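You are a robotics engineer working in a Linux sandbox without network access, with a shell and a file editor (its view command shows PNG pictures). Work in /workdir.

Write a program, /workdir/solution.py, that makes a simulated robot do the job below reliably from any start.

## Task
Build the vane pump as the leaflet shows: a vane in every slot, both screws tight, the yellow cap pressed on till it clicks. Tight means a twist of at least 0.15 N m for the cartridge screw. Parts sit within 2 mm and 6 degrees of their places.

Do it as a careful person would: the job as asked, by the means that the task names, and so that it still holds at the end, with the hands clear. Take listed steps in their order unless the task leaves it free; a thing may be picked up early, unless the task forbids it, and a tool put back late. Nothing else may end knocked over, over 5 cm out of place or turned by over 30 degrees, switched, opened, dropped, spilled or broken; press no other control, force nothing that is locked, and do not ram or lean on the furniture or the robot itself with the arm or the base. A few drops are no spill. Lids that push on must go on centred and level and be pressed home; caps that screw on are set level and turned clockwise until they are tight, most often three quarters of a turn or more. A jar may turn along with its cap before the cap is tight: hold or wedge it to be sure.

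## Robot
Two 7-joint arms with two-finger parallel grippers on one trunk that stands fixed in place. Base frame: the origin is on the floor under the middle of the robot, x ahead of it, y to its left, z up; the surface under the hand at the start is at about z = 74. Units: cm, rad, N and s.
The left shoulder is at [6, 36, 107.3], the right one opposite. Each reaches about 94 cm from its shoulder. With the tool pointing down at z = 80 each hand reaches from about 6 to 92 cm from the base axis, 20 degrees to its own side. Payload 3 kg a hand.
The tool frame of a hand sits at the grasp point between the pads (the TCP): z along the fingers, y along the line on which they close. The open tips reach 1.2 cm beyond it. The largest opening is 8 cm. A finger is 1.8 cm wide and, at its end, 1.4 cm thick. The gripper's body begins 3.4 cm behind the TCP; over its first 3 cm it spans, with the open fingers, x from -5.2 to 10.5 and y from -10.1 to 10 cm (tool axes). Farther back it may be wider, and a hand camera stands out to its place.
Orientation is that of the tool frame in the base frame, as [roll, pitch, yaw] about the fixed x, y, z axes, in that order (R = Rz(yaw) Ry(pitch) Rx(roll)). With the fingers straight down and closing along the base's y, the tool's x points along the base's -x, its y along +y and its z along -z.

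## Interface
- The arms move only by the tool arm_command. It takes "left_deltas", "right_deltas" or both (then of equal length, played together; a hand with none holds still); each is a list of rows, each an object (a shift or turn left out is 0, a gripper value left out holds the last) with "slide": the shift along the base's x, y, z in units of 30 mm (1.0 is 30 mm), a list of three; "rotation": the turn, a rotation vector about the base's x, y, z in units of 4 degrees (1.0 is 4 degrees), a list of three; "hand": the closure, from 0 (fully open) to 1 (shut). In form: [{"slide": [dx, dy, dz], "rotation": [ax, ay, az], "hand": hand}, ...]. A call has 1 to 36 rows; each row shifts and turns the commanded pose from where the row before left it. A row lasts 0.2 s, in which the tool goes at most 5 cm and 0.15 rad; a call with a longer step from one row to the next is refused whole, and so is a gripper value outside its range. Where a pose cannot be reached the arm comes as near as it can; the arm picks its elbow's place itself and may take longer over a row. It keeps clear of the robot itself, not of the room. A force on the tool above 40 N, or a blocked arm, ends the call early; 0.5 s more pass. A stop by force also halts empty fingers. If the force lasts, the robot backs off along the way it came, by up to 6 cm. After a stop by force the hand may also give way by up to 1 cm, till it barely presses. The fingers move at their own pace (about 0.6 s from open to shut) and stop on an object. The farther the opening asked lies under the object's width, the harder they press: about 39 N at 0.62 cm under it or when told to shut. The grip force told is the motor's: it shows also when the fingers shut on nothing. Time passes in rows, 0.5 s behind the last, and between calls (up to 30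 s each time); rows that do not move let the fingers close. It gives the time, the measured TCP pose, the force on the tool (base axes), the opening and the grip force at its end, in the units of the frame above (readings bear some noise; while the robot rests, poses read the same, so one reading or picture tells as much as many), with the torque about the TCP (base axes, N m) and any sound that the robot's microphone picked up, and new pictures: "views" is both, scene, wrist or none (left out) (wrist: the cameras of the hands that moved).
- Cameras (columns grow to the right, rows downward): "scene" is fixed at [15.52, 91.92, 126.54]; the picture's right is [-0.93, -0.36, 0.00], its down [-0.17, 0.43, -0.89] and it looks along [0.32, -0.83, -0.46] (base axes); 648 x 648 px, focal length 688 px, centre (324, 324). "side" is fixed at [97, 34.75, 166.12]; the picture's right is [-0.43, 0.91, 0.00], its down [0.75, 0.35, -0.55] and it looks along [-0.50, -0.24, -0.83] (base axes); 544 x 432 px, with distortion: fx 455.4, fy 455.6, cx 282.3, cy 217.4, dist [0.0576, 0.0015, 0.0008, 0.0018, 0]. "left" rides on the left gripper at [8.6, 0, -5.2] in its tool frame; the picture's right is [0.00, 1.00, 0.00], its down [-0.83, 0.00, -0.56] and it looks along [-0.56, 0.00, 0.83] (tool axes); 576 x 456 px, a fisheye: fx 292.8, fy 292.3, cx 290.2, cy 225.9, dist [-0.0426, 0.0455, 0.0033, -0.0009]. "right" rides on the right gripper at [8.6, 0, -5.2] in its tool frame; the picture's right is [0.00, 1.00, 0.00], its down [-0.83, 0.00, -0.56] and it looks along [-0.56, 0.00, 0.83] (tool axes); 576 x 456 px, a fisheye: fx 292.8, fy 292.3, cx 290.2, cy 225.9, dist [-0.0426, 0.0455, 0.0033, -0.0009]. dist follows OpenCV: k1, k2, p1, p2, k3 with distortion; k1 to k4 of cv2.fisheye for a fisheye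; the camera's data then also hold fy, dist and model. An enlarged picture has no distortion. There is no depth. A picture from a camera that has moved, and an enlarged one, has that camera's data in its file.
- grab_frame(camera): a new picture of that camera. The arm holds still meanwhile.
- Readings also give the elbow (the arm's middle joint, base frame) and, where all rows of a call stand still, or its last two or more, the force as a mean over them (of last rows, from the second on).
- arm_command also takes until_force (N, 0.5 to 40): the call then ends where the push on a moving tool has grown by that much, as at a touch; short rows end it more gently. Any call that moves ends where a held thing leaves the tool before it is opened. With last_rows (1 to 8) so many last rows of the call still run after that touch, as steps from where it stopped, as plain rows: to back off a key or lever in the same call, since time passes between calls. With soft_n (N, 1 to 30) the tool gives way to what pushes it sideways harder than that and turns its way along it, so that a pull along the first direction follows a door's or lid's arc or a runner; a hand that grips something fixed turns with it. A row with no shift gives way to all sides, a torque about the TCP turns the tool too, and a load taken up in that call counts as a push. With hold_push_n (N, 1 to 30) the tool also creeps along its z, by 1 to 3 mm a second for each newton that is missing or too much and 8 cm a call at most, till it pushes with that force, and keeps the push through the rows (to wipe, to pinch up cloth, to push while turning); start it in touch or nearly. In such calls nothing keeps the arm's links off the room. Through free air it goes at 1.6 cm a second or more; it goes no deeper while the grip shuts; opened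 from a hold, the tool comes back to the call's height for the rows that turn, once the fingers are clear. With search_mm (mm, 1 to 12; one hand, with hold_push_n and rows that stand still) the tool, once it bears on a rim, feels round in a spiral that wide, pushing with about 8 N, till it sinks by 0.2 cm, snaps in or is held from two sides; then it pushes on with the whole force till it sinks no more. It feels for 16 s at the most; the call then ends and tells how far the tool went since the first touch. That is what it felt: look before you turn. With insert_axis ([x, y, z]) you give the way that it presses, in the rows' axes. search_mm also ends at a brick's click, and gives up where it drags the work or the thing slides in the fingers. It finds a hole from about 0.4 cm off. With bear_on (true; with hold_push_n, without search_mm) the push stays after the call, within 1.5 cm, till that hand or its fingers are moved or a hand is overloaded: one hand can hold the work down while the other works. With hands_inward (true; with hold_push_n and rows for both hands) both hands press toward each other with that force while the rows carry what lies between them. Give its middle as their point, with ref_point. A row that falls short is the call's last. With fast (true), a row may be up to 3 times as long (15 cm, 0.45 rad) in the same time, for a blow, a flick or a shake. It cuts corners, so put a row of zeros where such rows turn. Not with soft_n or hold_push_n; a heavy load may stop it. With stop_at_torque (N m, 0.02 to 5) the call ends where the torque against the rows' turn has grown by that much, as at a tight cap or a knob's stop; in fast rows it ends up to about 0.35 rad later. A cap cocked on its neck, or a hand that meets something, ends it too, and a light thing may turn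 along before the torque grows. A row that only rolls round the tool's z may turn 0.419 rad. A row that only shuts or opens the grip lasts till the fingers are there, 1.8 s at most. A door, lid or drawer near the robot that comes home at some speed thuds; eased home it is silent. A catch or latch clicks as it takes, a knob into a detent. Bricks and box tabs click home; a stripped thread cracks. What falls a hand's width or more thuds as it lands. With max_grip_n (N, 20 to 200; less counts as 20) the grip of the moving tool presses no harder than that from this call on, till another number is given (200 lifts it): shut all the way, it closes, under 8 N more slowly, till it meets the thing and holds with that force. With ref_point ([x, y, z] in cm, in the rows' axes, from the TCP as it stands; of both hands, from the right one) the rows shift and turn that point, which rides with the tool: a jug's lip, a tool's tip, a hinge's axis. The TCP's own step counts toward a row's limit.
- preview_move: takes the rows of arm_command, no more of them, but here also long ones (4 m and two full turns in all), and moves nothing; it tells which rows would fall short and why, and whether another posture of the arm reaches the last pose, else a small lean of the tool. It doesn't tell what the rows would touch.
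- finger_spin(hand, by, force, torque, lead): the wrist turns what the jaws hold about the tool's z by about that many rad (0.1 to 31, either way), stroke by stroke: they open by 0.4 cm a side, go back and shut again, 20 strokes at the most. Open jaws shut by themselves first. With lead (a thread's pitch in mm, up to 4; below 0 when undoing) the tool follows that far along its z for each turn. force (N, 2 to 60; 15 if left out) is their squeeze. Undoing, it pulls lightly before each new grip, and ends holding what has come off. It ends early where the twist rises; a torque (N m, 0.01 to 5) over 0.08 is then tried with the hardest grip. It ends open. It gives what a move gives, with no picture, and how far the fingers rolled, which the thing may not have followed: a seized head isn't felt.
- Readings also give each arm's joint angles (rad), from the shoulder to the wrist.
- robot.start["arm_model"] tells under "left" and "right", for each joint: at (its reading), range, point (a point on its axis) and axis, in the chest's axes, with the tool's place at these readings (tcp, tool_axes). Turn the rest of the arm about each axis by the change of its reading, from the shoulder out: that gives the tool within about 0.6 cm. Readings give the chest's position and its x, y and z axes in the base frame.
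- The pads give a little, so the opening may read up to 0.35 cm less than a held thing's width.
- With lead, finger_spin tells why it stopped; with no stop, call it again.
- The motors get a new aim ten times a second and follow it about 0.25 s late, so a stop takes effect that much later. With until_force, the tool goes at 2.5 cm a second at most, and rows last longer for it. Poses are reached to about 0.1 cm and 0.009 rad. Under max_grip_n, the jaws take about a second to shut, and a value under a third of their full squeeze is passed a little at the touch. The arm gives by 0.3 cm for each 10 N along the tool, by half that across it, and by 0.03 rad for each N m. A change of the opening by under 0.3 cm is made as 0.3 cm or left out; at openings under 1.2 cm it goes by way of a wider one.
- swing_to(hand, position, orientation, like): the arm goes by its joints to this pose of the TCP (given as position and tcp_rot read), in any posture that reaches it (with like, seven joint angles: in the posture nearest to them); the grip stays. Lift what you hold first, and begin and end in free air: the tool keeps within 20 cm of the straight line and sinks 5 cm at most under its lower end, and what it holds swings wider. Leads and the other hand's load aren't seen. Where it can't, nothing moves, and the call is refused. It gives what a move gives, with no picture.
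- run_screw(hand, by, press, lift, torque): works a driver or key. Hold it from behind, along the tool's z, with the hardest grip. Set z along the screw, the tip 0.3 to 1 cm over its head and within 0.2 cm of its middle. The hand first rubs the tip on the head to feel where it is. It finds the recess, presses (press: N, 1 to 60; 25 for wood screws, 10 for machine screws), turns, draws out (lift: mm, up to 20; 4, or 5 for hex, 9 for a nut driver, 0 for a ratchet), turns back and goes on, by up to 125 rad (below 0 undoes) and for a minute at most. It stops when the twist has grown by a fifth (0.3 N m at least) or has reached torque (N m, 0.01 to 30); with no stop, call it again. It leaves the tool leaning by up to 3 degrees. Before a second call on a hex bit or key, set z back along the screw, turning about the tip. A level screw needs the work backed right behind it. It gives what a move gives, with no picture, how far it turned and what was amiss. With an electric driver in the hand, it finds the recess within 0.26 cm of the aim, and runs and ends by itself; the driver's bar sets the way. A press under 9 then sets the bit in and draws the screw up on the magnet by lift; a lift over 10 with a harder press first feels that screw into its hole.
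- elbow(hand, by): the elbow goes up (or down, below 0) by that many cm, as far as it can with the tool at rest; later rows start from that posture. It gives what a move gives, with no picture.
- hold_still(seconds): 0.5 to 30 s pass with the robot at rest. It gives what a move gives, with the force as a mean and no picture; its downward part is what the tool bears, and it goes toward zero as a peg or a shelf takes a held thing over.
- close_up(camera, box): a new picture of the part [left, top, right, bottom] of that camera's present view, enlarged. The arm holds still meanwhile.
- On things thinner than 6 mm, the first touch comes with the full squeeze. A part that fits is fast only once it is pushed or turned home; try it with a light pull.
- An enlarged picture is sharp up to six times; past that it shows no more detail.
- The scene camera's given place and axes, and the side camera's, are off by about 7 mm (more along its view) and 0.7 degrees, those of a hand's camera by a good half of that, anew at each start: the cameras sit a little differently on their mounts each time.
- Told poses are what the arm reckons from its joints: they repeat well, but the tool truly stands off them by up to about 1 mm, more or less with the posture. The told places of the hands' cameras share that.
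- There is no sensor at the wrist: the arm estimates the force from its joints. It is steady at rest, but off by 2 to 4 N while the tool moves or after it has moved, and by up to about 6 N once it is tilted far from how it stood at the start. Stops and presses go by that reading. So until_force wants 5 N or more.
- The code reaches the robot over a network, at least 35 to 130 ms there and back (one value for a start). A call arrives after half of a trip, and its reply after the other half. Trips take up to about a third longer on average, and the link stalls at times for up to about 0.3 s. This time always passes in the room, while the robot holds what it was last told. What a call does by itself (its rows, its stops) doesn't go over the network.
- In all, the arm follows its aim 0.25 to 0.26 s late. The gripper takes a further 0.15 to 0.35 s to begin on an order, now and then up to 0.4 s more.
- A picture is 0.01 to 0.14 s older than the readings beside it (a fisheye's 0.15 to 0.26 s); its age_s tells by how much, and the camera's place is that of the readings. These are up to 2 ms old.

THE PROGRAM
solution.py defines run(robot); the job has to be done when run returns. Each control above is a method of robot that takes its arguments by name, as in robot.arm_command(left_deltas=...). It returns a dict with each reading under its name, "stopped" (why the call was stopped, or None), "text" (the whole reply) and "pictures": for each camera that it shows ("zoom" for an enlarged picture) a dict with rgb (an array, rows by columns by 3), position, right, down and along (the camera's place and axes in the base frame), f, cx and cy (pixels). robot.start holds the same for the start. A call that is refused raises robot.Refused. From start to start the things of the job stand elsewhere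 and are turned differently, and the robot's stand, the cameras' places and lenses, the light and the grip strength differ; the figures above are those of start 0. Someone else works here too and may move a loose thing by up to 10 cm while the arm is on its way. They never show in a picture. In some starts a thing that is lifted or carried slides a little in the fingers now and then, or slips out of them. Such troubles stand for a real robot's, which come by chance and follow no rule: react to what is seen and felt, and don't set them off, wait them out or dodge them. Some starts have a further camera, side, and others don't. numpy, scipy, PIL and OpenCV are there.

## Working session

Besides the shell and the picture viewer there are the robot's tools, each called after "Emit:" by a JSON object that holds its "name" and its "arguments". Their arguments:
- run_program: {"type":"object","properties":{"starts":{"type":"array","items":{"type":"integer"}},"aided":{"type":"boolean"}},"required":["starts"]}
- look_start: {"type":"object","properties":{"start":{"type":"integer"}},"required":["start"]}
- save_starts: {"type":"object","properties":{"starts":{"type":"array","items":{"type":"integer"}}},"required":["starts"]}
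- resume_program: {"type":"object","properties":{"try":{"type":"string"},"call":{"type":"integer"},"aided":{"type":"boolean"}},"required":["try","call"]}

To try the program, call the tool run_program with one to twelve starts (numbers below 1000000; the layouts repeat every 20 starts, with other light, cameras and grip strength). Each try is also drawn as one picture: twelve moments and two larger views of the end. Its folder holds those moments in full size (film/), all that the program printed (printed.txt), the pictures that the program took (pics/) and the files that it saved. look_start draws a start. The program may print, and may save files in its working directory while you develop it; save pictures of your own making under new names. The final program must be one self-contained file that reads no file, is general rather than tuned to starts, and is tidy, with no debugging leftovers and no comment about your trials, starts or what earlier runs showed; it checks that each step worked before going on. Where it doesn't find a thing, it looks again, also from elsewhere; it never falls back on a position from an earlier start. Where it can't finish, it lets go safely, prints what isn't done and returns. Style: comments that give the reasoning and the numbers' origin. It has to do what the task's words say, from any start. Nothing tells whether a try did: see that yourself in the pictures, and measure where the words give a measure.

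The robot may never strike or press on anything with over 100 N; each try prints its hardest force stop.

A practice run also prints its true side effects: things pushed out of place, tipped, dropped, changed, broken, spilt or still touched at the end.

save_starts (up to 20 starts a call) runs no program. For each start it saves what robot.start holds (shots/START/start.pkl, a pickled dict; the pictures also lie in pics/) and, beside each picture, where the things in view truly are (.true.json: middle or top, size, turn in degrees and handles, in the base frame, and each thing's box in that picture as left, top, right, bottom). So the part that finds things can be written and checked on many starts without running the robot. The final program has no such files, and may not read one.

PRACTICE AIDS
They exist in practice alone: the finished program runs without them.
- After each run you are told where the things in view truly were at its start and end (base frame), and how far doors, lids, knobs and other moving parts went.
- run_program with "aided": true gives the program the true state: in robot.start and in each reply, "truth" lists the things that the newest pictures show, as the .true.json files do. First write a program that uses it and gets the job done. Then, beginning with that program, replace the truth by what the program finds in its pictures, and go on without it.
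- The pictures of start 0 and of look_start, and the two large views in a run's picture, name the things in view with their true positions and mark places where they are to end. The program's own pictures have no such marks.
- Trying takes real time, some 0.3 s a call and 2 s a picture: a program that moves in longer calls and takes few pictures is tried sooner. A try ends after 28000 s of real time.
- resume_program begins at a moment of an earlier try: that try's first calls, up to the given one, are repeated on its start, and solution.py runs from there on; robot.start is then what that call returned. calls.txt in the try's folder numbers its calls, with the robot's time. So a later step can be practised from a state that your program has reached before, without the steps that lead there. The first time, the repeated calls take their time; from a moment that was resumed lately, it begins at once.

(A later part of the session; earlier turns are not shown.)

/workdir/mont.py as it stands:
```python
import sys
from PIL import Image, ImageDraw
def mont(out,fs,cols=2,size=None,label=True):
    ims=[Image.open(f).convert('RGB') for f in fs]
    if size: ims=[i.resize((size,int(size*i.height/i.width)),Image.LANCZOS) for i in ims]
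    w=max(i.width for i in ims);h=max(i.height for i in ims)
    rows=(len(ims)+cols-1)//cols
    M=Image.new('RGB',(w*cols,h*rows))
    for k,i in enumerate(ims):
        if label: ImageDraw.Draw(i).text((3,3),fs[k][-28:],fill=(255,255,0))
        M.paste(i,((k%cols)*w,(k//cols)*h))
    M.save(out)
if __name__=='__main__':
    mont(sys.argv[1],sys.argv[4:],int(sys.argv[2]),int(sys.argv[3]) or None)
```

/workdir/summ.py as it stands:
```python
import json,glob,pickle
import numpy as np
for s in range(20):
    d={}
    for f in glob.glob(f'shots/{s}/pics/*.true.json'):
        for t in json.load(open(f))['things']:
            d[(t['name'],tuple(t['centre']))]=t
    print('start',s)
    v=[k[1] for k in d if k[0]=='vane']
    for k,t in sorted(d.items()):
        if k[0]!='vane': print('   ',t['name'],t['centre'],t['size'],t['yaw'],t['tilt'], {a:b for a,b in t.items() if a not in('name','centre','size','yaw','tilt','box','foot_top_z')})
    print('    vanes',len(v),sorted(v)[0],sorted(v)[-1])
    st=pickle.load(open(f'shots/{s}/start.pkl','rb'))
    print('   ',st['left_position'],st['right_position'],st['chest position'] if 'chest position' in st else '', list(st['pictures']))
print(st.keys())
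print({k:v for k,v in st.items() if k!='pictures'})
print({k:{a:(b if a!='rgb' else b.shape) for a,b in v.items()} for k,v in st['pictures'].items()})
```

```bash
cd /workdir; python3 summ.py | cut -c1-260; ls start0/pics; cat shots/1/pics/*right*.true.json | head -60
```

```text
start 0
    cam ring [64.2, -28.0, 75.1] [8.8, 8.8, 2.2] -172.0 0 {}
    locating pin [37.0, -12.8, 76.5] [0.8, 0.8, 3.8] -90.0 0 {}
    locating pin [37.0, -8.4, 76.5] [0.8, 0.8, 3.8] -90.0 0 {}
    pressure plate [59.9, 2.6, 75.1] [8.8, 8.8, 2.2] -74.0 0 {}
    slotted rotor [35.2, 7.3, 75.1] [5.4, 5.4, 2.2] -154.0 0 {}
    vane pump body [47.1, 15.4, 77.9] [15.6, 9.8, 7.8] 96.0 0 {}
    vanes 10 (38.0, 27.6, 75.6) (47.0, 44.4, 75.6)
    [44.17, 35.44, 100.48] [48.48, 1.42, 104.35] [-0.01, -0.01, 107.3] ['scene', 'right', 'left', 'side']
start 1
    cam ring [59.8, -4.4, 75.1] [8.8, 8.8, 2.2] -120.0 0 {}
    locating pin [42.0, -7.8, 76.5] [0.8, 0.8, 3.8] -90.0 0 {}
    locating pin [42.0, -3.4, 76.5] [0.8, 0.8, 3.8] -90.0 0 {}
    pressure plate [75.9, -14.2, 75.1] [8.8, 8.8, 2.2] 36.0 0 {}
    slotted rotor [44.1, 13.7, 75.1] [5.4, 5.4, 2.2] 96.0 0 {}
    vane pump body [60.5, 20.1, 77.9] [15.6, 9.8, 7.8] -178.0 0 {}
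    vanes 10 (43.0, 32.6, 75.6) (52.0, 49.4, 75.6)
    [45.4, 42.65, 102.63] [59.88, 1.0, 106.12] [-0.01, 0.0, 107.31] ['scene', 'right', 'left', 'side']
start 2
    cam ring [33.1, -0.5, 75.1] [8.8, 8.8, 2.2] -3.0 0 {}
    locating pin [37.0, -22.8, 76.5] [0.8, 0.8, 3.8] -90.0 0 {}
    locating pin [37.0, -18.4, 76.5] [0.8, 0.8, 3.8] -90.0 0 {}
    pressure plate [47.2, -18.1, 75.1] [8.8, 8.8, 2.2] 122.0 0 {}
    slotted rotor [51.9, 39.9, 75.1] [5.4, 5.4, 2.2] 18.0 0 {}
    vane pump body [56.2, 1.7, 77.9] [15.6, 9.8, 7.8] 35.0 0 {}
    vanes 10 (38.0, 17.6, 75.6) (47.0, 34.4, 75.6)
    [48.74, 42.02, 105.85] [48.06, -6.69, 101.71] [0.02, -0.0, 107.31] ['scene', 'right', 'left', 'side']
start 3
    cam ring [58.5, -33.7, 75.1] [8.8, 8.8, 2.2] -153.0 0 {}
    locating pin [32.0, -22.8, 76.5] [0.8, 0.8, 3.8] -90.0 0 {}
    locating pin [32.0, -18.4, 76.5] [0.8, 0.8, 3.8] -90.0 0 {}
    pressure plate [56.1, -15.6, 75.1] [8.8, 8.8, 2.2] -110.0 0 {}
    slotted rotor [54.0, 15.0, 75.1] [5.4, 5.4, 2.2] -4.0 0 {}
    vane pump body [38.1, 1.6, 77.9] [15.6, 9.8, 7.8] -20.0 0 {}
    vanes 10 (33.0, 17.6, 75.6) (42.0, 34.4, 75.6)
    [53.18, 36.46, 107.86] [48.22, -5.3, 102.41] [-0.01, -0.01, 107.29] ['scene', 'right', 'left', 'side']
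start 4
    cam ring [25.6, 4.2, 75.1] [8.8, 8.8, 2.2] -110.0 0 {}
    locating pin [32.0, -12.8, 76.5] [0.8, 0.8, 3.8] -90.0 0 {}
    locating pin [32.0, -8.4, 76.5] [0.8, 0.8, 3.8] -90.0 0 {}
    pressure plate [53.9, -16.0, 75.1] [8.8, 8.8, 2.2] 119.0 0 {}
    slotted rotor [30.2, 22.3, 75.1] [5.4, 5.4, 2.2] -87.0 0 {}
    vane pump body [44.3, 6.8, 77.9] [15.6, 9.8, 7.8] 73.0 0 {}
    vanes 10 (33.0, 27.6, 75.6) (42.0, 44.4, 75.6)
    [40.29, 36.72, 109.35] [55.53, 0.25, 110.62] [0.0, -0.0, 107.29] ['scene', 'right', 'left', 'side']
start 5
    cam ring [73.2, 5.0, 75.1] [8.8, 8.8, 2.2] 86.0 0 {}
    locating pin [57.0, -22.8, 76.5] [0.8, 0.8, 3.8] -90.0 0 {}
    locating pin [57.0, -18.4, 76.5] [0.8, 0.8, 3.8] -90.0 0 {}
    pressure plate [76.0, -22.3, 75.1] [8.8, 8.8, 2.2] -84.0 0 {}
    slotted rotor [49.3, 19.7, 75.1] [5.4, 5.4, 2.2] -116.0 0 {}
    vane pump body [60.2, 1.1, 77.9] [15.6, 9.8, 7.8] 99.0 0 {}
    vanes 10 (58.0, 17.6, 75.6) (67.0, 34.4, 75.6)
    [53.13, 33.18, 109.4] [62.58, -20.93, 110.57] [0.01, 0.01, 107.3] ['scene', 'right', 'left', 'side']
start 6
    cam ring [65.2, -33.1, 75.1] [8.8, 8.8, 2.2] 110.0 0 {}
    locating pin [32.0, -17.8, 76.5] [0.8, 0.8, 3.8] -90.0 0 {}
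    locating pin [32.0, -13.4, 76.5] [0.8, 0.8, 3.8] -90.0 0 {}
    pressure plate [45.5, -10.9, 75.1] [8.8, 8.8, 2.2] -38.0 0 {}
    slotted rotor [39.7, 46.3, 75.1] [5.4, 5.4, 2.2] -122.0 0 {}
    vane pump body [41.4, 9.1, 77.9] [15.6, 9.8, 7.8] 140.0 0 {}
    vanes 10 (33.0, 22.6, 75.6) (42.0, 39.4, 75.6)
    [46.21, 46.78, 109.16] [40.85, 4.22, 110.79] [0.01, 0.01, 107.3] ['scene', 'right', 'left', 'side']
start 7
    cam ring [44.5, -6.0, 75.1] [8.8, 8.8, 2.2] -39.0 0 {}
    locating pin [32.0, -12.8, 76.5] [0.8, 0.8, 3.8] -90.0 0 {}
    locating pin [32.0, -8.4, 76.5] [0.8, 0.8, 3.8] -90.0 0 {}
    pressure plate [57.8, 11.6, 75.1] [8.8, 8.8, 2.2] 42.0 0 {}
    slotted rotor [55.7, 30.0, 75.1] [5.4, 5.4, 2.2] 112.0 0 {}
    vane pump body [45.0, 10.0, 77.9] [15.6, 9.8, 7.8] -90.0 0 {}
    vanes 10 (33.0, 27.6, 75.6) (42.0, 44.4, 75.6)
    [38.75, 34.44, 103.81] [48.55, 0.88, 103.17] [-0.0, 0.0, 107.29] ['scene', 'right', 'left', 'side']
start 8
    cam ring [63.2, 6.4, 75.1] [8.8, 8.8, 2.2] -116.0 0 {}
    locating pin [42.0, -27.8, 76.5] [0.8, 0.8, 3.8] -90.0 0 {}
    locating pin [42.0, -23.4, 76.5] [0.8, 0.8, 3.8] -90.0 0 {}
    pressure plate [58.0, -17.9, 75.1] [8.8, 8.8, 2.2] -9.0 0 {}
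    slotted rotor [43.2, -5.3, 75.1] [5.4, 5.4, 2.2] 112.0 0 {}
    vane pump body [62.7, 24.9, 77.9] [15.6, 9.8, 7.8] 151.0 0 {}
    vanes 10 (43.0, 12.6, 75.6) (52.0, 29.4, 75.6)
    [53.24, 35.51, 102.79] [48.34, -4.24, 100.58] [-0.01, 0.0, 107.3] ['scene', 'right', 'left', 'side']
start 9
    cam ring [55.8, -28.5, 75.1] [8.8, 8.8, 2.2] -78.0 0 {}
    locating pin [47.0, -32.8, 76.5] [0.8, 0.8, 3.8] -90.0 0 {}
    locating pin [47.0, -28.4, 76.5] [0.8, 0.8, 3.8] -90.0 0 {}
    pressure plate [70.8, -25.0, 75.1] [8.8, 8.8, 2.2] 73.0 0 {}
    slotted rotor [57.5, 30.6, 75.1] [5.4, 5.4, 2.2] 47.0 0 {}
    vane pump body [64.6, -7.7, 77.9] [15.6, 9.8, 7.8] 151.0 0 {}
    vanes 10 (48.0, 7.6, 75.6) (57.0, 24.4, 75.6)
    [49.86, 18.56, 110.14] [57.06, -18.17, 104.92] [0.0, -0.01, 107.28] ['scene', 'right', 'left', 'side']
start 10
    cam ring [33.4, 6.8, 75.1] [8.8, 8.8, 2.2] 21.0 0 {}
    locating pin [32.0, -17.8, 76.5] [0.8, 0.8, 3.8] -90.0 0 {}
    locating pin [32.0, -13.4, 76.5] [0.8, 0.8, 3.8] -90.0 0 {}
    pressure plate [54.3, -21.5, 75.1] [8.8, 8.8, 2.2] -53.0 0 {}
    slotted rotor [63.3, 46.6, 75.1] [5.4, 5.4, 2.2] 50.0 0 {}
    vane pump body [49.5, -2.5, 77.9] [15.6, 9.8, 7.8] -3.0 0 {}
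    vanes 10 (33.0, 22.6, 75.6) (42.0, 39.4, 75.6)
    [43.37, 38.56, 102.81] [57.65, -1.16, 100.84] [-0.0, -0.0, 107.29] ['scene', 'right', 'left', 'side']
start 11
    cam ring [42.9, -11.8, 75.1] [8.8, 8.8, 2.2] -52.0 0 {}
    locating pin [42.0, -27.8, 76.5] [0.8, 0.8, 3.8] -90.0 0 {}
    locating pin [42.0, -23.4, 76.5] [0.8, 0.8, 3.8] -90.0 0 {}
    pressure plate [57.7, -20.0, 75.1] [8.8, 8.8, 2.2] 17.0 0 {}
    slotted rotor [60.5, 10.9, 75.1] [5.4, 5.4, 2.2] -172.0 0 {}
    vane pump body [58.8, -2.6, 77.9] [15.6, 9.8, 7.8] -3.0 0 {}
    vanes 10 (43.0, 12.6, 75.6) (52.0, 29.4, 75.6)
    [52.63, 20.6, 110.55] [62.01, -14.79, 104.39] [-0.01, -0.0, 107.29] ['scene', 'right', 'left', 'side']
start 12
    cam ring [67.0, -12.9, 75.1] [8.8, 8.8, 2.2] -6.0 0 {}
    locating pin [57.0, -22.8, 76.5] [0.8, 0.8, 3.8] -90.0 0 {}
    locating pin [57.0, -18.4, 76.5] [0.8, 0.8, 3.8] -90.0 0 {}
    pressure plate [80.5, -18.5, 75.1] [8.8, 8.8, 2.2] -44.0 0 {}
    slotted rotor [78.1, 1.5, 75.1] [5.4, 5.4, 2.2] 73.0 0 {}
    vane pump body [59.6, 4.4, 77.9] [15.6, 9.8, 7.8] -151.0 0 {}
    vanes 10 (58.0, 17.6, 75.6) (67.0, 34.4, 75.6)
    [48.43, 20.44, 110.57] [50.6, -11.89, 107.82] [-0.0, 0.02, 107.29] ['scene', 'right', 'left', 'side']
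start 13
    cam ring [40.6, -15.0, 75.1] [8.8, 8.8, 2.2] -87.0 0 {}
    locating pin [32.0, -17.8, 76.5] [0.8, 0.8, 3.8] -90.0 0 {}
    locating pin [32.0, -13.4, 76.5] [0.8, 0.8, 3.8] -90.0 0 {}
    pressure plate [53.4, -11.1, 75.1] [8.8, 8.8, 2.2] 67.0 0 {}
    slotted rotor [54.6, 48.8, 75.1] [5.4, 5.4, 2.2] 40.0 0 {}
    vane pump body [49.8, 5.1, 77.9] [15.6, 9.8, 7.8] 81.0 0 {}
    vanes 10 (33.0, 22.6, 75.6) (42.0, 39.4, 75.6)
    [47.39, 47.32, 106.67] [66.2, 0.52, 104.67] [0.0, 0.0, 107.31] ['scene', 'right', 'left', 'side']
start 14
    cam ring [52.2, -2.1, 75.1] [8.8, 8.8, 2.2] -88.0 0 {}
    locating pin [42.0, -12.8, 76.5] [0.8, 0.8, 3.8] -90.0 0 {}
    locating pin [42.0, -8.4, 76.5] [0.8, 0.8, 3.8] -90.0 0 {}
    pressure plate [67.8, -7.2, 75.1] [8.8, 8.8, 2.2] -172.0 0 {}
    slotted rotor [41.4, 13.9, 75.1] [5.4, 5.4, 2.2] 36.0 0 {}
    vane pump body [64.1, 20.2, 77.9] [15.6, 9.8, 7.8] 10.0 0 {}
    vanes 10 (43.0, 27.6, 75.6) (52.0, 44.4, 75.6)
    [43.84, 41.65, 100.35] [58.72, -3.85, 110.78] [-0.01, -0.03, 107.29] ['scene', 'right', 'left', 'side']
start 15
    cam ring [50.2, -24.3, 75.1] [8.8, 8.8, 2.2] 88.0 0 {}
    locating pin [32.0, -37.8, 76.5] [0.8, 0.8, 3.8] -90.0 0 {}
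    locating pin [32.0, -33.4, 76.5] [0.8, 0.8, 3.8] -90.0 0 {}
    pressure plate [60.8, -55.0, 75.1] [8.8, 8.8, 2.2] 89.0 0 {}
    slotted rotor [52.4, 20.2, 75.1] [5.4, 5.4, 2.2] -98.0 0 {}
    vane pump body [33.0, -13.3, 77.9] [15.6, 9.8, 7.8] 33.0 0 {}
    vanes 10 (33.0, 2.6, 75.6) (42.0, 19.4, 75.6)
    [48.9, 24.06, 109.38] [52.6, -18.04, 104.36] [-0.01, 0.0, 107.29] ['scene', 'right', 'left', 'side']
start 16
    cam ring [62.4, -20.7, 75.1] [8.8, 8.8, 2.2] -138.0 0 {}
    locating pin [52.0, -27.8, 76.5] [0.8, 0.8, 3.8] -90.0 0 {}
    locating pin [52.0, -23.4, 76.5] [0.8, 0.8, 3.8] -90.0 0 {}
    pressure plate [76.4, -15.8, 75.1] [8.8, 8.8, 2.2] 76.0 0 {}
    slotted rotor [72.9, 15.8, 75.1] [5.4, 5.4, 2.2] -22.0 0 {}
    vane pump body [56.2, 0.7, 77.9] [15.6, 9.8, 7.8] -21.0 0 {}
    vanes 10 (53.0, 12.6, 75.6) (62.0, 29.4, 75.6)
    [58.54, 26.32, 108.5] [59.03, -22.42, 109.82] [0.0, 0.01, 107.31] ['scene', 'right', 'left', 'side']
start 17
    cam ring [44.5, -22.0, 75.1] [8.8, 8.8, 2.2] 174.0 0 {}
    locating pin [32.0, -22.8, 76.5] [0.8, 0.8, 3.8] -90.0 0 {}
    locating pin [32.0, -18.4, 76.5] [0.8, 0.8, 3.8] -90.0 0 {}
    pressure plate [55.6, -7.7, 75.1] [8.8, 8.8, 2.2] 174.0 0 {}
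    slotted rotor [29.3, 4.6, 75.1] [5.4, 5.4, 2.2] -41.0 0 {}
    vane pump body [50.2, 8.5, 77.9] [15.6, 9.8, 7.8] 172.0 0 {}
    vanes 10 (33.0, 17.6, 75.6) (42.0, 34.4, 75.6)
    [42.81, 34.93, 109.57] [61.21, -16.99, 106.65] [0.0, -0.0, 107.29] ['scene', 'right', 'left', 'side']
start 18
    cam ring [65.1, -18.3, 75.1] [8.8, 8.8, 2.2] 63.0 0 {}
    locating pin [47.0, -32.8, 76.5] [0.8, 0.8, 3.8] -90.0 0 {}
    locating pin [47.0, -28.4, 76.5] [0.8, 0.8, 3.8] -90.0 0 {}
    pressure plate [57.6, -31.4, 75.1] [8.8, 8.8, 2.2] -88.0 0 {}
    slotted rotor [46.9, 34.8, 75.1] [5.4, 5.4, 2.2] 164.0 0 {}
    vane pump body [60.2, -2.9, 77.9] [15.6, 9.8, 7.8] 15.0 0 {}
    vanes 10 (48.0, 7.6, 75.6) (57.0, 24.4, 75.6)
    [52.91, 31.33, 103.28] [49.99, -17.56, 102.73] [0.01, -0.0, 107.31] ['scene', 'right', 'left', 'side']
start 19
    cam ring [46.9, 1.5, 75.1] [8.8, 8.8, 2.2] -27.0 0 {}
    locating pin [47.0, -22.8, 76.5] [0.8, 0.8, 3.8] -90.0 0 {}
    locating pin [47.0, -18.4, 76.5] [0.8, 0.8, 3.8] -90.0 0 {}
    pressure plate [69.4, -26.4, 75.1] [8.8, 8.8, 2.2] -24.0 0 {}
    slotted rotor [70.0, 28.9, 75.1] [5.4, 5.4, 2.2] -12.0 0 {}
    vane pump body [67.2, 4.7, 77.9] [15.6, 9.8, 7.8] -56.0 0 {}
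    vanes 10 (48.0, 17.6, 75.6) (57.0, 34.4, 75.6)
    [49.59, 31.6, 110.71] [66.84, -11.77, 106.12] [0.0, -0.01, 107.3] ['scene', 'right', 'left', 'side']
dict_keys(['stopped', 'text', 'time_s', 'left_position', 'left_tcp_rot', 'left_ft_force', 'left_ft_torque', 'left_opening', 'left_gripper_force', 'left_joint angles', 'left_elbow', 'right_position', 'right_tcp_rot', 'right_ft_force', 'right_ft_torque', 'right_
{'stopped': None, 'text': 'time_s: 0.0\nleft_position: [49.59, 31.6, 110.71]\nleft_tcp_rot: [-3.141, 0.0, -3.141]\nleft_ft_force: [0.0, 0.0, 0.0]\nleft_ft_torque: [0.0, 0.0, 0.0]\nleft_opening: 8.0\nleft_gripper_force: 0.0\nleft_joint angles: [0.04, -0.358, 0.
{'scene': {'position': array([ 17.59,  71.18, 117.57]), 'right': array([-0.8664, -0.4993,  0.    ]), 'down': array([-0.1942,  0.3371, -0.9212]), 'along': array([ 0.46  , -0.7982, -0.389 ]), 'f': 681.0, 'cx': 324.0, 'cy': 324.0, 'age_s': 0.026, 'rgb': (648, 648
000_left.json
000_left.png
000_right.json
000_right.png
000_scene.json
000_scene.png
000_side.json
000_side.png
{"time_s": 0.0, "things": [{"name": "vane pump body", "centre": [60.5, 20.1, 77.9], "size": [15.6, 9.8, 7.8], "yaw": -178.0, "tilt": 0, "foot_top_z": [74.0, 81.8], "box": [389, 71, 472, 189]}, {"name": "locating pin", "centre": [42.0, -3.4, 76.5], "size": [0.8, 0.8, 3.8], "yaw": -90.0, "tilt": 0, "foot_top_z": [74.6, 78.4], "box": [244, -29, 255, -17]}, {"name": "locating pin", "centre": [42.0, -7.8, 76.5], "size": [0.8, 0.8, 3.8], "yaw": -90.0, "tilt": 0, "foot_top_z": [74.6, 78.4], "box": [203, -26, 217, -13]}, {"name": "cam ring", "centre": [59.8, -4.4, 75.1], "size": [8.8, 8.8, 2.2], "yaw": -120.0, "tilt": 0, "foot_top_z": [74.0, 76.2], "box": [210, 86, 284, 159]}, {"name": "slotted rotor", "centre": [44.1, 13.7, 75.1], "size": [5.4, 5.4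, 2.2], "yaw": 96.0, "tilt": 0, "foot_top_z": [74.0, 76.2], "box": [369, -21, 430, 34]}, {"name": "vane", "centre": [43.0, 32.6, 75.6], "size": [1.2, 0.4, 2.2], "yaw": -90.0, "tilt": 0, "foot_top_z": [74.5, 76.7], "box": [516, 24, 534, 37]}, {"name": "vane", "centre": [43.0, 36.8, 75.6], "size": [1.2, 0.4, 2.2], "yaw": -90.0, "tilt": 0, "foot_top_z": [74.5, 76.7], "box": [536, 31, 554, 45]}, {"name": "vane", "centre": [43.0, 41.0, 75.6], "size": [1.2, 0.4, 2.2], "yaw": -90.0, "tilt": 0, "foot_top_z": [74.5, 76.7], "box": [555, 39, 572, 52]}, {"name": "vane", "centre": [43.0, 45.2, 75.6], "size": [1.2, 0.4, 2.2], "yaw": -90.0, "tilt": 0, "foot_top_z": [74.5, 76.7], "box": [572, 46, 588, 59]}, {"name": "vane", "centre": [43.0, 49.4, 75.6], "size": [1.2, 0.4, 2.2], "yaw": -90.0, "tilt": 0, "foot_top_z": [74.5, 76.7], "box": [587, 53, 603, 66]}, {"name": "vane", "centre": [52.0, 32.6, 75.6], "size": [1.2, 0.4, 2.2], "yaw": -90.0, "tilt": 0, "foot_top_z": [74.5, 76.7], "box": [507, 88, 521, 95]}, {"name": "vane", "centre": [52.0, 36.8, 75.6], "size": [1.2, 0.4, 2.2], "yaw": -90.0, "tilt": 0, "foot_top_z": [74.5, 76.7], "box": [527, 93, 540, 101]}, {"name": "vane", "centre": [52.0, 41.0, 75.6], "size": [1.2, 0.4, 2.2], "yaw": -90.0, "tilt": 0, "foot_top_z": [74.5, 76.7], "box": [544, 99, 557, 106]}, {"name": "vane", "centre": [52.0, 45.2, 75.6], "size": [1.2, 0.4, 2.2], "yaw": -90.0, "tilt": 0, "foot_top_z": [74.5, 76.7], "box": [560, 104, 573, 111]}, {"name": "vane", "centre": [52.0, 49.4, 75.6], "size": [1.2, 0.4, 2.2], "yaw": -90.0, "tilt": 0, "foot_top_z": [74.5, 76.7], "box": [575, 109, 587, 115]}, {"name": "pressure plate", "centre": [75.9, -14.2, 75.1], "size": [8.8, 8.8, 2.2], "yaw": 36.0, "tilt": 0, "foot_top_z": [74.0, 76.2], "box": [168, 199, 221, 249]}]}
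```

View /workdir/start0/pics/000_side.png

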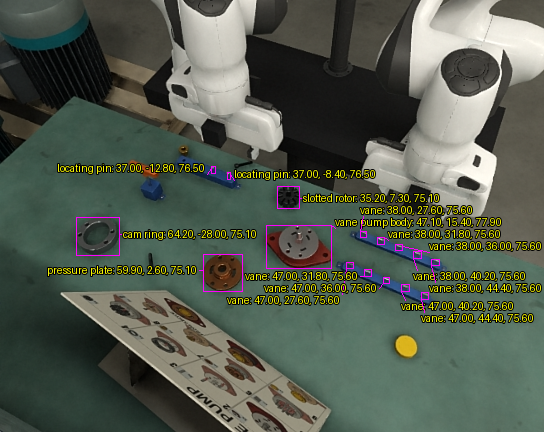

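View /workdir/start0/pics/000_scene.png

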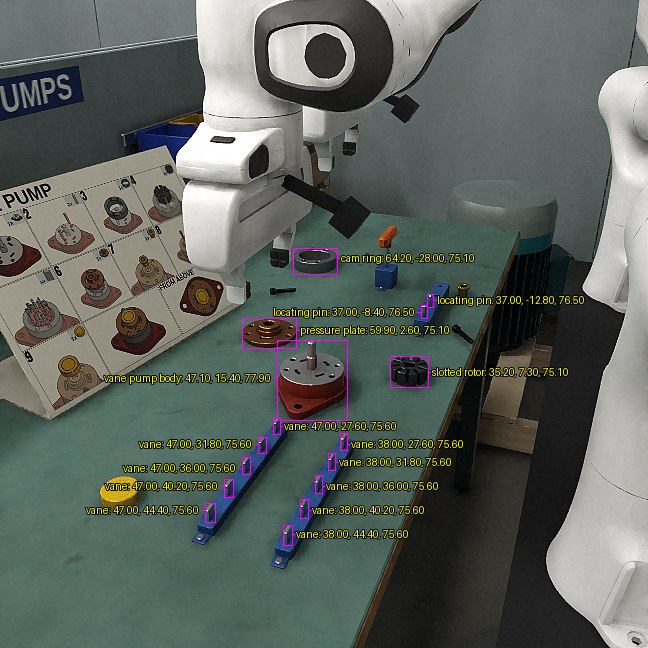

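View /workdir/runs/009_start0/pics/005_zoom.png

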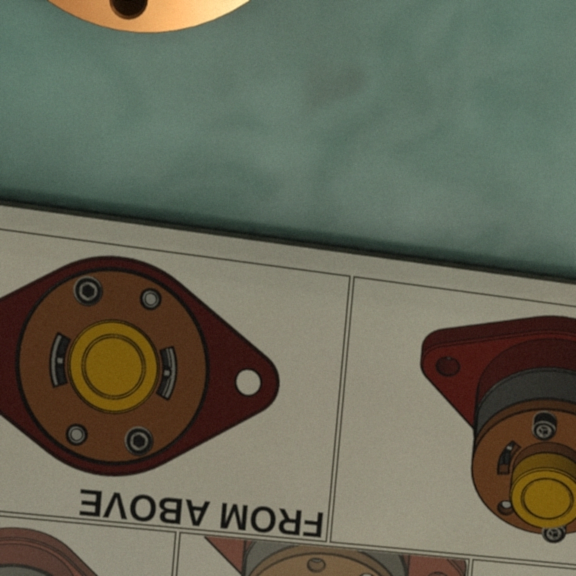

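```bash
cd /workdir; ls runs/006_start0 runs/006_start0/film; cat runs/006_start0/calls.txt | head -50 | cut -c1-200; cat dev/e3.py; cat dev/e5.py
```

```text
runs/006_start0:
calls.txt
film
film.png
log.pkl
pics
printed.txt
solution.py

runs/006_start0/film:
00_0s.png
01_5s.png
02_5s.png
03_12s.png
04_17s.png
05_17s.png
06_23s.png
07_23s.png
08_29s.png
09_34s.png
10_34s.png
11_37s.png
1 2.0 s arm_command
2 3.9 s arm_command
3 5.3 s arm_command
4 6.7 s arm_command
5 6.9 s close_up
6 8.3 s arm_command
7 9.4 s arm_command
8 9.5 s close_up
9 11.7 s arm_command
10 12.9 s arm_command
11 13.0 s close_up
12 13.2 s close_up
13 15.7 s arm_command
14 15.8 s close_up
15 16.9 s hold_still
16 18.2 s arm_command
17 19.2 s arm_command
18 19.4 s close_up
19 21.6 s arm_command
20 23.1 s arm_command
21 24.3 s arm_command
22 24.4 s close_up
23 25.9 s arm_command
24 26.9 s arm_command
25 27.1 s close_up
26 29.3 s arm_command
27 30.6 s arm_command
28 30.7 s close_up
29 30.8 s close_up
30 33.2 s arm_command
31 33.4 s close_up
32 34.5 s hold_still
33 35.7 s arm_command
34 36.8 s arm_command
35 36.9 s close_up
36 37.0 s close_up
def run(robot):
    b=C(robot); h='right'
    b.go('left',[35,55,112])
    for y,a in((-8.35,66),(-12.77,246)):
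        b.go(h,[37.02,y,86],down(0),hand=1-2.5/8,q=1)
        b.go(h,[37.02,y,78.1],step=2); b.grip(h,0); b.wrist(h,tag='pin in rack')
        b.by(h,[0,0,4],step=1); b.by(h,[0,0,5],q=1); b.wrist(h,tag='pin held')
        b.go(h,bp(3.6,a,87),q=1); b.go(h,bp(3.6,a,81.6),step=2); b.wrist(h,(0,0,-2.5),tag='above'); b.scene(bp(0,0,79))
        b.go(h,bp(3.6,a,79.4),step=.3,until_force=8,tag='insert'); b.wrist(h,(0,0,-2.5),tag='in')
        b.upd(robot.hold_still(seconds=.5)); b.st(h)
        b.grip(h,2); b.by(h,[0,0,8]); b.scene(bp(0,0,79))
    b.zoom(h,bp(0,0,78),6,'pins')
    b.save()
def run(robot):
    b=C(robot); h='right'
    b.go('left',[35,55,112])
    b.go(h,[58,2,100],down(0,-0.5))
    r=b.full(h)
    for box in([150,60,290,200],[260,70,400,210],[350,130,480,260],[150,150,290,290],[260,160,400,300]):
        robot.close_up(camera=h,box=box)
    b.go(h,[50,-10,100],down(0),hand=1-2.5/8)
    r=robot.preview_move(right_deltas=[dict(slide=[3,0,-5]),dict(slide=[9,0,0]),dict(rotation=[0,0,-40]),dict(slide=[-9,0,0])]); out({k:v for k,v in r.items()})
    r=robot.preview_move(right_deltas=[dict(slide=[3,0,-5])]); out({k:v for k,v in r.items()})
    # screw: tip and head centre from the rectified views
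    tip=np.array([62.85,-14.72,74.4]); head=np.array([66.45,-11.75,74.65])
    a=tip-head; a/=np.linalg.norm(a); yaw=np.arctan2(a[1],a[0])+np.pi; out(yaw)
    th=np.radians(45); R=down(yaw,th); g=head+1.3*a
    p=np.array([g[0],g[1],75.3])-np.array([a[0],a[1],0])*.3
    b.go(h,p+[0,0,12],down(yaw)); b.go(h,p+[0,0,8],R); b.zoom(h,g,4,'screw'); b.go(h,p+[0,0,1],step=2); b.go(h,p,step=.2,until_force=6); b.wrist(h,(0,0,0),4); b.scene(g,6)
    b.grip(h,0); b.wrist(h,(0,0,0),4); b.scene(g,5); b.by(h,[0,0,14],step=2); b.wrist(h,(0,0,0),4)
    pa,Ra=b.pose(h)
    b.go(h,bp(3.6,294,92),down(0.9,-th)); b.scene(b.pose(h)[0],5); b.wrist(h,(0,0,-1),4)
    b.save()
```

```bash
cd /workdir; python3 - <<'E'
import pickle
s=pickle.load(open('shots/0/start.pkl','rb'))
print(s.keys())
print(s['arm_model'])
print(s['text'])
for k,v in s['pictures'].items(): print(k,{a:(b if a!='rgb' else b.shape) for a,b in v.items()})
E
```

```text
dict_keys(['stopped', 'text', 'time_s', 'left_position', 'left_tcp_rot', 'left_ft_force', 'left_ft_torque', 'left_opening', 'left_gripper_force', 'left_joint angles', 'left_elbow', 'right_position', 'right_tcp_rot', 'right_ft_force', 'right_ft_torque', 'right_opening', 'right_gripper_force', 'right_joint angles', 'right_elbow', 'chest position', 'chest axes', 'pictures', 'arm_model'])
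{'left': {'at': [-0.05219, -0.42045, 0.06789, 2.68763, 0.03595, 0.87389, -0.01292], 'range': [[-2.86234, 2.86234], [-1.72788, 1.72788], [-2.86234, 2.86234], [0.10472, 3.03687], [-2.86234, 2.86234], [-0.57596, 3.12414], [-3.64774, 2.07694]], 'point': [[6.0, 36.0, 0.0], [6.0, 36.0, 0.0], [-6.88, 35.33, 28.85], [0.65, 35.16, 32.21], [35.39, 35.32, 13.88], [35.39, 35.32, 13.88], [44.19, 35.44, 3.18]], 'axis': [[0.0, 0.0, -1.0], [-0.0521, 0.9986, 0.0], [0.4076, 0.0213, -0.9129], [0.0099, 0.9996, 0.0277], [-0.7667, -0.0102, 0.6419], [-0.0131, 0.9999, 0.0002], [0.0, -0.0002, 1.0]], 'slides': [False, False, False, False, False, False, False], 'tcp': [44.19, 35.44, -6.82], 'tool_axes': [[-1.0, -0.0001, 0.0], [-0.0001, 1.0, 0.0002], [0.0, 0.0002, -1.0]]}, 'right': {'at': [0.62518, 0.08116, 0.09913, 2.04116, -0.00942, 1.01927, 0.72815], 'range': [[-2.86234, 2.86234], [-1.72788, 1.72788], [-2.86234, 2.86234], [0.10472, 3.03687], [-2.86234, 2.86234], [-0.57596, 3.12414], [-3.64774, 2.07694]], 'point': [[6.0, -36.0, 0.0], [6.0, -36.0, 0.0], [8.08, -34.5, 31.5], [14.23, -29.05, 30.83], [41.91, -4.44, 17.76], [41.91, -4.44, 17.76], [48.48, 1.42, 7.06]], 'axis': [[0.0, 0.0, 1.0], [-0.5852, 0.8109, 0.0], [0.0657, 0.0474, 0.9967], [-0.6623, 0.7492, 0.008], [0.6355, 0.5675, -0.5236], [-0.6661, 0.7459, -0.0001], [0.0004, 0.0003, -1.0]], 'slides': [False, False, False, False, False, False, False], 'tcp': [48.48, 1.43, -2.94], 'tool_axes': [[-1.0, -0.0008, -0.0004], [-0.0008, 1.0, 0.0003], [0.0004, 0.0003, -1.0]]}}
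time_s: 0.0
left_position: [44.17, 35.44, 100.48]
left_tcp_rot: [-3.141, 0.0, -3.141]
left_ft_force: [0.0, 0.0, 0.0]
left_ft_torque: [0.0, 0.0, 0.0]
left_opening: 8.0
left_gripper_force: 0.0
left_joint angles: [-0.052, -0.421, 0.068, 2.688, 0.037, 0.874, -0.012]
left_elbow: [0.61, 35.2, 139.5]
right_position: [48.48, 1.42, 104.35]
right_tcp_rot: [3.142, 0.0, -3.14]
right_ft_force: [0.0, 0.0, 0.0]
right_ft_torque: [0.0, 0.0, 0.0]
right_opening: 8.0
right_gripper_force: 0.0
right_joint angles: [0.625, 0.08, 0.099, 2.04, -0.009, 1.019, 0.728]
right_elbow: [14.19, -29.01, 138.1]
chest position: [-0.01, -0.01, 107.3]
chest axes: [[1.0, 0.0004, 0.0], [-0.0004, 1.0, 0.0], [0.0, 0.0, 1.0]]
scene {'position': array([ 15.52,  91.92, 126.54]), 'right': array([-0.9321, -0.3621,  0.    ]), 'down': array([-0.1656,  0.4263, -0.8893]), 'along': array([ 0.322 , -0.829 , -0.4573]), 'f': 688.4, 'cx': 324.0, 'cy': 324.0, 'age_s': 0.093, 'rgb': (648, 648, 3)}
right {'position': array([ 40.  ,   1.39, 109.62]), 'right': array([-5.e-04,  1.e+00, -3.e-04]), 'down': array([8.266e-01, 6.000e-04, 5.628e-01]), 'along': array([ 0.5628, -0.    , -0.8266]), 'f': 292.8, 'cx': 290.2, 'cy': 225.9, 'fy': 292.3, 'dist': array([-0.0426,  0.0455,  0.0033, -0.0009]), 'model': 'fisheye', 'age_s': 0.226, 'rgb': (456, 576, 3)}
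left {'position': array([ 35.51,  35.5 , 105.67]), 'right': array([ 6.e-04,  1.e+00, -1.e-04]), 'down': array([ 8.268e-01, -5.000e-04,  5.624e-01]), 'along': array([ 5.624e-01, -3.000e-04, -8.268e-01]), 'f': 292.8, 'cx': 290.2, 'cy': 225.9, 'fy': 292.3, 'dist': array([-0.0426,  0.0455,  0.0033, -0.0009]), 'model': 'fisheye', 'age_s': 0.237, 'rgb': (456, 576, 3)}
side {'position': array([ 97.  ,  34.75, 166.12]), 'right': array([-0.4253,  0.9051,  0.    ]), 'down': array([ 0.7539,  0.3542, -0.5533]), 'along': array([-0.5008, -0.2353, -0.833 ]), 'f': 455.4, 'cx': 282.3, 'cy': 217.4, 'fy': 455.6, 'dist': array([0.0576, 0.0015, 0.0008, 0.0018, 0.    ]), 'model': 'radial', 'age_s': 0.112, 'rgb': (432, 544, 3)}
```

View /workdir/runs/006_start0/film.png

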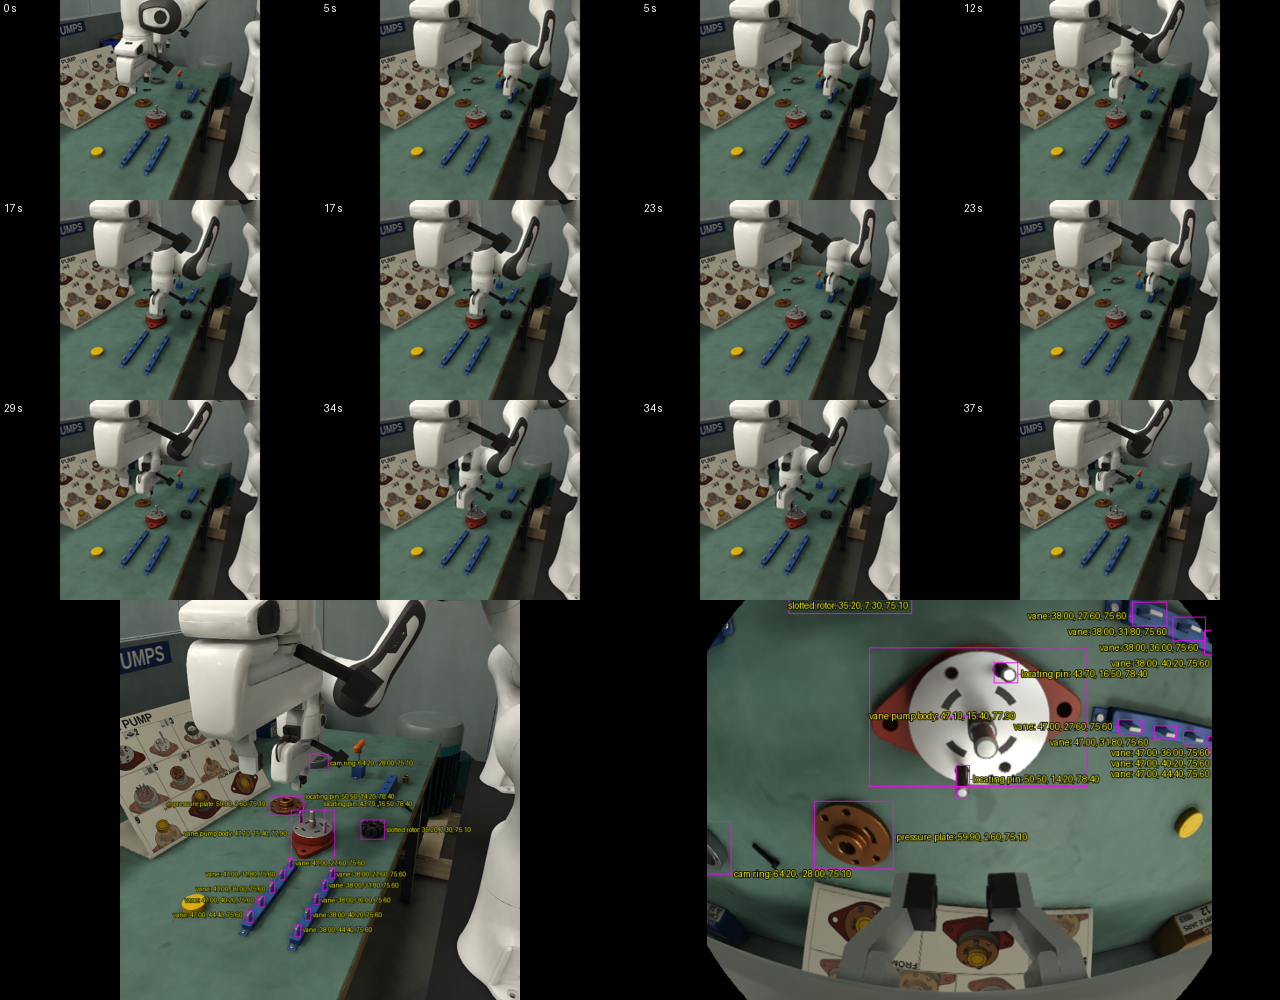

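```bash
cd /workdir; python3 mont.py m1.png 3 576 $(ls runs/009_start0/pics/*.png | grep -v /000_ | head -6); ls runs/009_start0/pics
```

```text
000_left.json
000_left.png
000_right.json
000_right.png
000_scene.json
000_scene.png
000_side.json
000_side.png
003_right.json
003_right.png
004_zoom.json
004_zoom.png
005_zoom.json
005_zoom.png
006_zoom.json
006_zoom.png
007_zoom.json
007_zoom.png
008_zoom.json
008_zoom.png
015_zoom.json
015_zoom.png
019_zoom.json
019_zoom.png
020_zoom.json
020_zoom.png
022_zoom.json
022_zoom.png
023_zoom.json
023_zoom.png
026_zoom.json
026_zoom.png
028_zoom.json
028_zoom.png
029_zoom.json
029_zoom.png
```

View /workdir/m1.png

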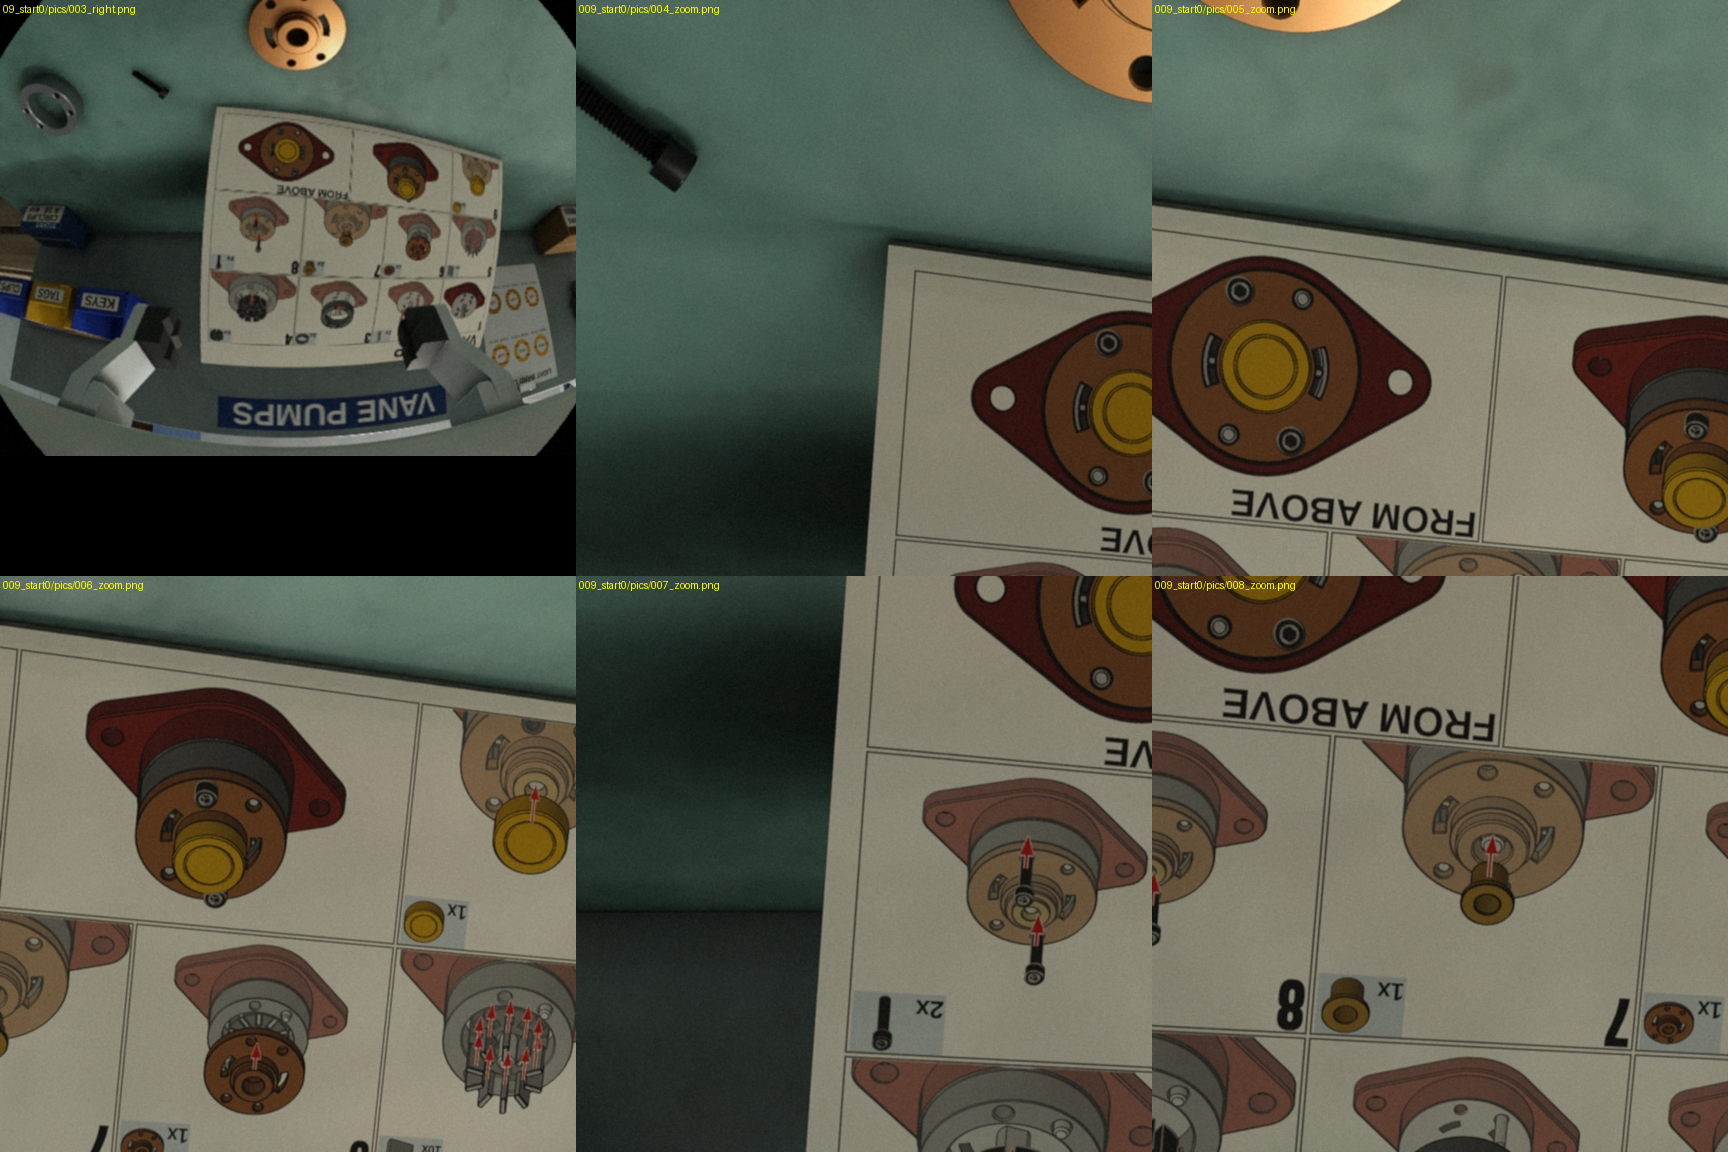

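```bash
mkdir -p /workdir/src /workdir/exp; cd /workdir
cat > src/00_head.py <<'E'
import cv2
import numpy as np
from scipy import ndimage
from scipy.optimize import least_squares
from scipy.spatial.transform import Rotation

PI = np.pi
TABLE = 74.0                      # height of the bench top, from the task
UP = np.array([0.0, 0.0, 1.0])
E
cat > src/10_geom.py <<'E'


# ---------------------------------------------------------------- geometry

def turn(vector):
    return Rotation.from_rotvec(vector).as_matrix()


def turn_between(a, b):
    """The rotation vector (base axes) that takes orientation a to b."""
    return Rotation.from_matrix(b @ a.T).as_rotvec()


def about_z(angle):
    return turn([0, 0, angle])


def tool_axes(yaw, tilt=0.0):
    """Fingers down, the camera on the side opposite to `yaw`; tilt > 0 lifts the camera."""
    return about_z(yaw) @ turn([0, tilt, 0]) @ np.diag([-1.0, 1.0, -1.0])


def wrap(angle, period=2 * PI):
    return (angle + period / 2) % period - period / 2


def heading(angle):
    return np.array([np.cos(angle), np.sin(angle), 0.0])


def at_height(point, z):
    return np.array([point[0], point[1], z], float)


def apart(a, b):
    """Distance as seen from above."""
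    return float(np.hypot(a[0] - b[0], a[1] - b[1]))
E
cat > exp/arm0.py <<'E'


CAMERA_PLACE = np.array([8.6, 0.0, -5.2])
CAMERA_AXES = Rotation.from_matrix(np.array([[0, 1, 0], [-.8268, 0, -.5624], [-.5624, 0, .8268]]).T).as_matrix()
import pickle
LOG=[]
def out(*a): print(*a,file=open('out.txt','a'))
class Arm:
    def __init__(s, robot, side, shared):
        s.robot, s.side, s.sh = robot, side, shared
        s.sign = 1 if side=='left' else -1
        s.p, s.R = s.pose(); s.yaw=0.; s.tilt=0.
        s.lens=robot.start['pictures'][side] if side in robot.start.get('pictures',{}) else None
    def read(s,k): return s.sh['last'][s.side+'_'+k]
    def pose(s): return np.array(s.read('position'),float), Rotation.from_euler('xyz',s.read('tcp_rot')).as_matrix()
    def rows(s,p,yaw,tilt,step=4.5):
        n=int(max(1,np.ceil(np.linalg.norm(p-s.p)/step),np.ceil((abs(yaw-s.yaw)+abs(tilt-s.tilt)+np.linalg.norm(turn_between(s.R,tool_axes(s.yaw,s.tilt))))/.14)))
        o=[];R=s.R; err=turn_between(tool_axes(s.yaw,s.tilt),s.R)
        for k in range(1,n+1):
            t=k/n; R1=turn(err*(1-t))@tool_axes(s.yaw+t*(yaw-s.yaw),s.tilt+t*(tilt-s.tilt))
            o.append(dict(slide=list((p-s.p)/n/3),rotation=list(np.degrees(turn_between(R,R1))/4))); R=R1
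        return o
    def st(s,tag=''):
        p,R=s.pose(); l=s.sh['last']
        out(f"{tag} {s.side[0]} t={l['time_s']} p={p} e={np.round(p-s.p,2)} r={np.round(turn_between(s.R,R),3)} F={s.read('ft_force')} T={s.read('ft_torque')} o={s.read('opening')} g={s.read('gripper_force')} stop={str(l['stopped'])[:70]}")
        ex=[x for x in l['text'].split('\n') if not x.startswith(('left','right','chest','time_s','stopped in'))]
        if ex: out('    >>',ex)
    def go(s,p=None,yaw=None,tilt=None,width=None,step=4.5,rest=0,tag=None,**kw):
        p=s.p if p is None else np.array(p,float); yaw=s.yaw if yaw is None else yaw; tilt=s.tilt if tilt is None else tilt
        rows=s.rows(p,yaw,tilt,step)+[{} for _ in range(rest)]
        if width is not None: rows[0]['hand']=1-width/8
        for i in range(0,len(rows),36):
            r=s.sh['last']=s.robot.arm_command(**{s.side+'_deltas':rows[i:i+36]},**kw)
            if r['stopped']: break
        s.p,s.R,s.yaw,s.tilt=p,tool_axes(yaw,tilt),yaw,tilt
        if tag or r['stopped']: s.st(tag)
        q,Q=s.pose()
        if r['stopped'] or np.linalg.norm(q-p)>.2 or np.linalg.norm(turn_between(Q,s.R))>.015: s.p,s.R=q,Q
        return r
    def by(s,d,**kw): return s.go(s.p+d,**kw)
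    def keep(s,pic,tag): LOG.append(dict(tag=tag,h=s.side,pose=s.pose(),pic=pic,open=s.read('opening'))); return LOG[-1]
    def full(s,tag=''): return s.keep(s.robot.grab_frame(camera=s.side)['pictures'][s.side],tag)
    def zoom(s,X,rad,tag=''):
        p,R=s.pose(); c=CAMERA_AXES.T@(R.T@(np.array(X)-p)-CAMERA_PLACE)
        r=np.hypot(c[0],c[1]); t=np.arctan2(r,c[2]); td=t*(1-.0426*t**2+.0455*t**4)
        u,v=290+293*td*c[0]/max(r,1e-9),226+293*td*c[1]/max(r,1e-9); a=min(227,max(48,293*np.arctan(rad/np.linalg.norm(c))))
        u=np.clip(u,a,576-a); v=np.clip(v,a,456-a)
        return s.keep(s.robot.close_up(camera=s.side,box=[int(u-a),int(v-a),int(u-a)+int(2*a),int(v-a)+int(2*a)])['pictures']['zoom'],tag)
def save(): pickle.dump(LOG,open('log.pkl','wb'))
def arms(robot):
    sh=dict(last=robot.start); return Arm(robot,'left',sh),Arm(robot,'right',sh)
E
cat > exp/s1.py <<'E'
def run(robot):
    L,R=arms(robot)
    for a in(L,R): a.go(at_height(a.p,113))
    L.go([38,45,113],0,.3)
    for x,y,order in((38,-15,(R,)),):
        R.go([38,-15,113],0,.3)
    L.full('s');R.full('s')
    L.go([62,45,113],0,.45,tag='a');R.go([62,-15,113],0,.45,tag='a');L.full('s');R.full('s')
    R.go([62,-45,113],tag='b');L.go([62,15,113],tag='b');L.full('s');R.full('s')
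    R.go([38,-45,113],0,.3,tag='c');L.go([38,15,113],0,.3,tag='c');L.full('s');R.full('s')
    save()
E
cat src/00_head.py src/10_geom.py exp/arm0.py exp/s1.py > solution.py
```

```text
(no output)
```

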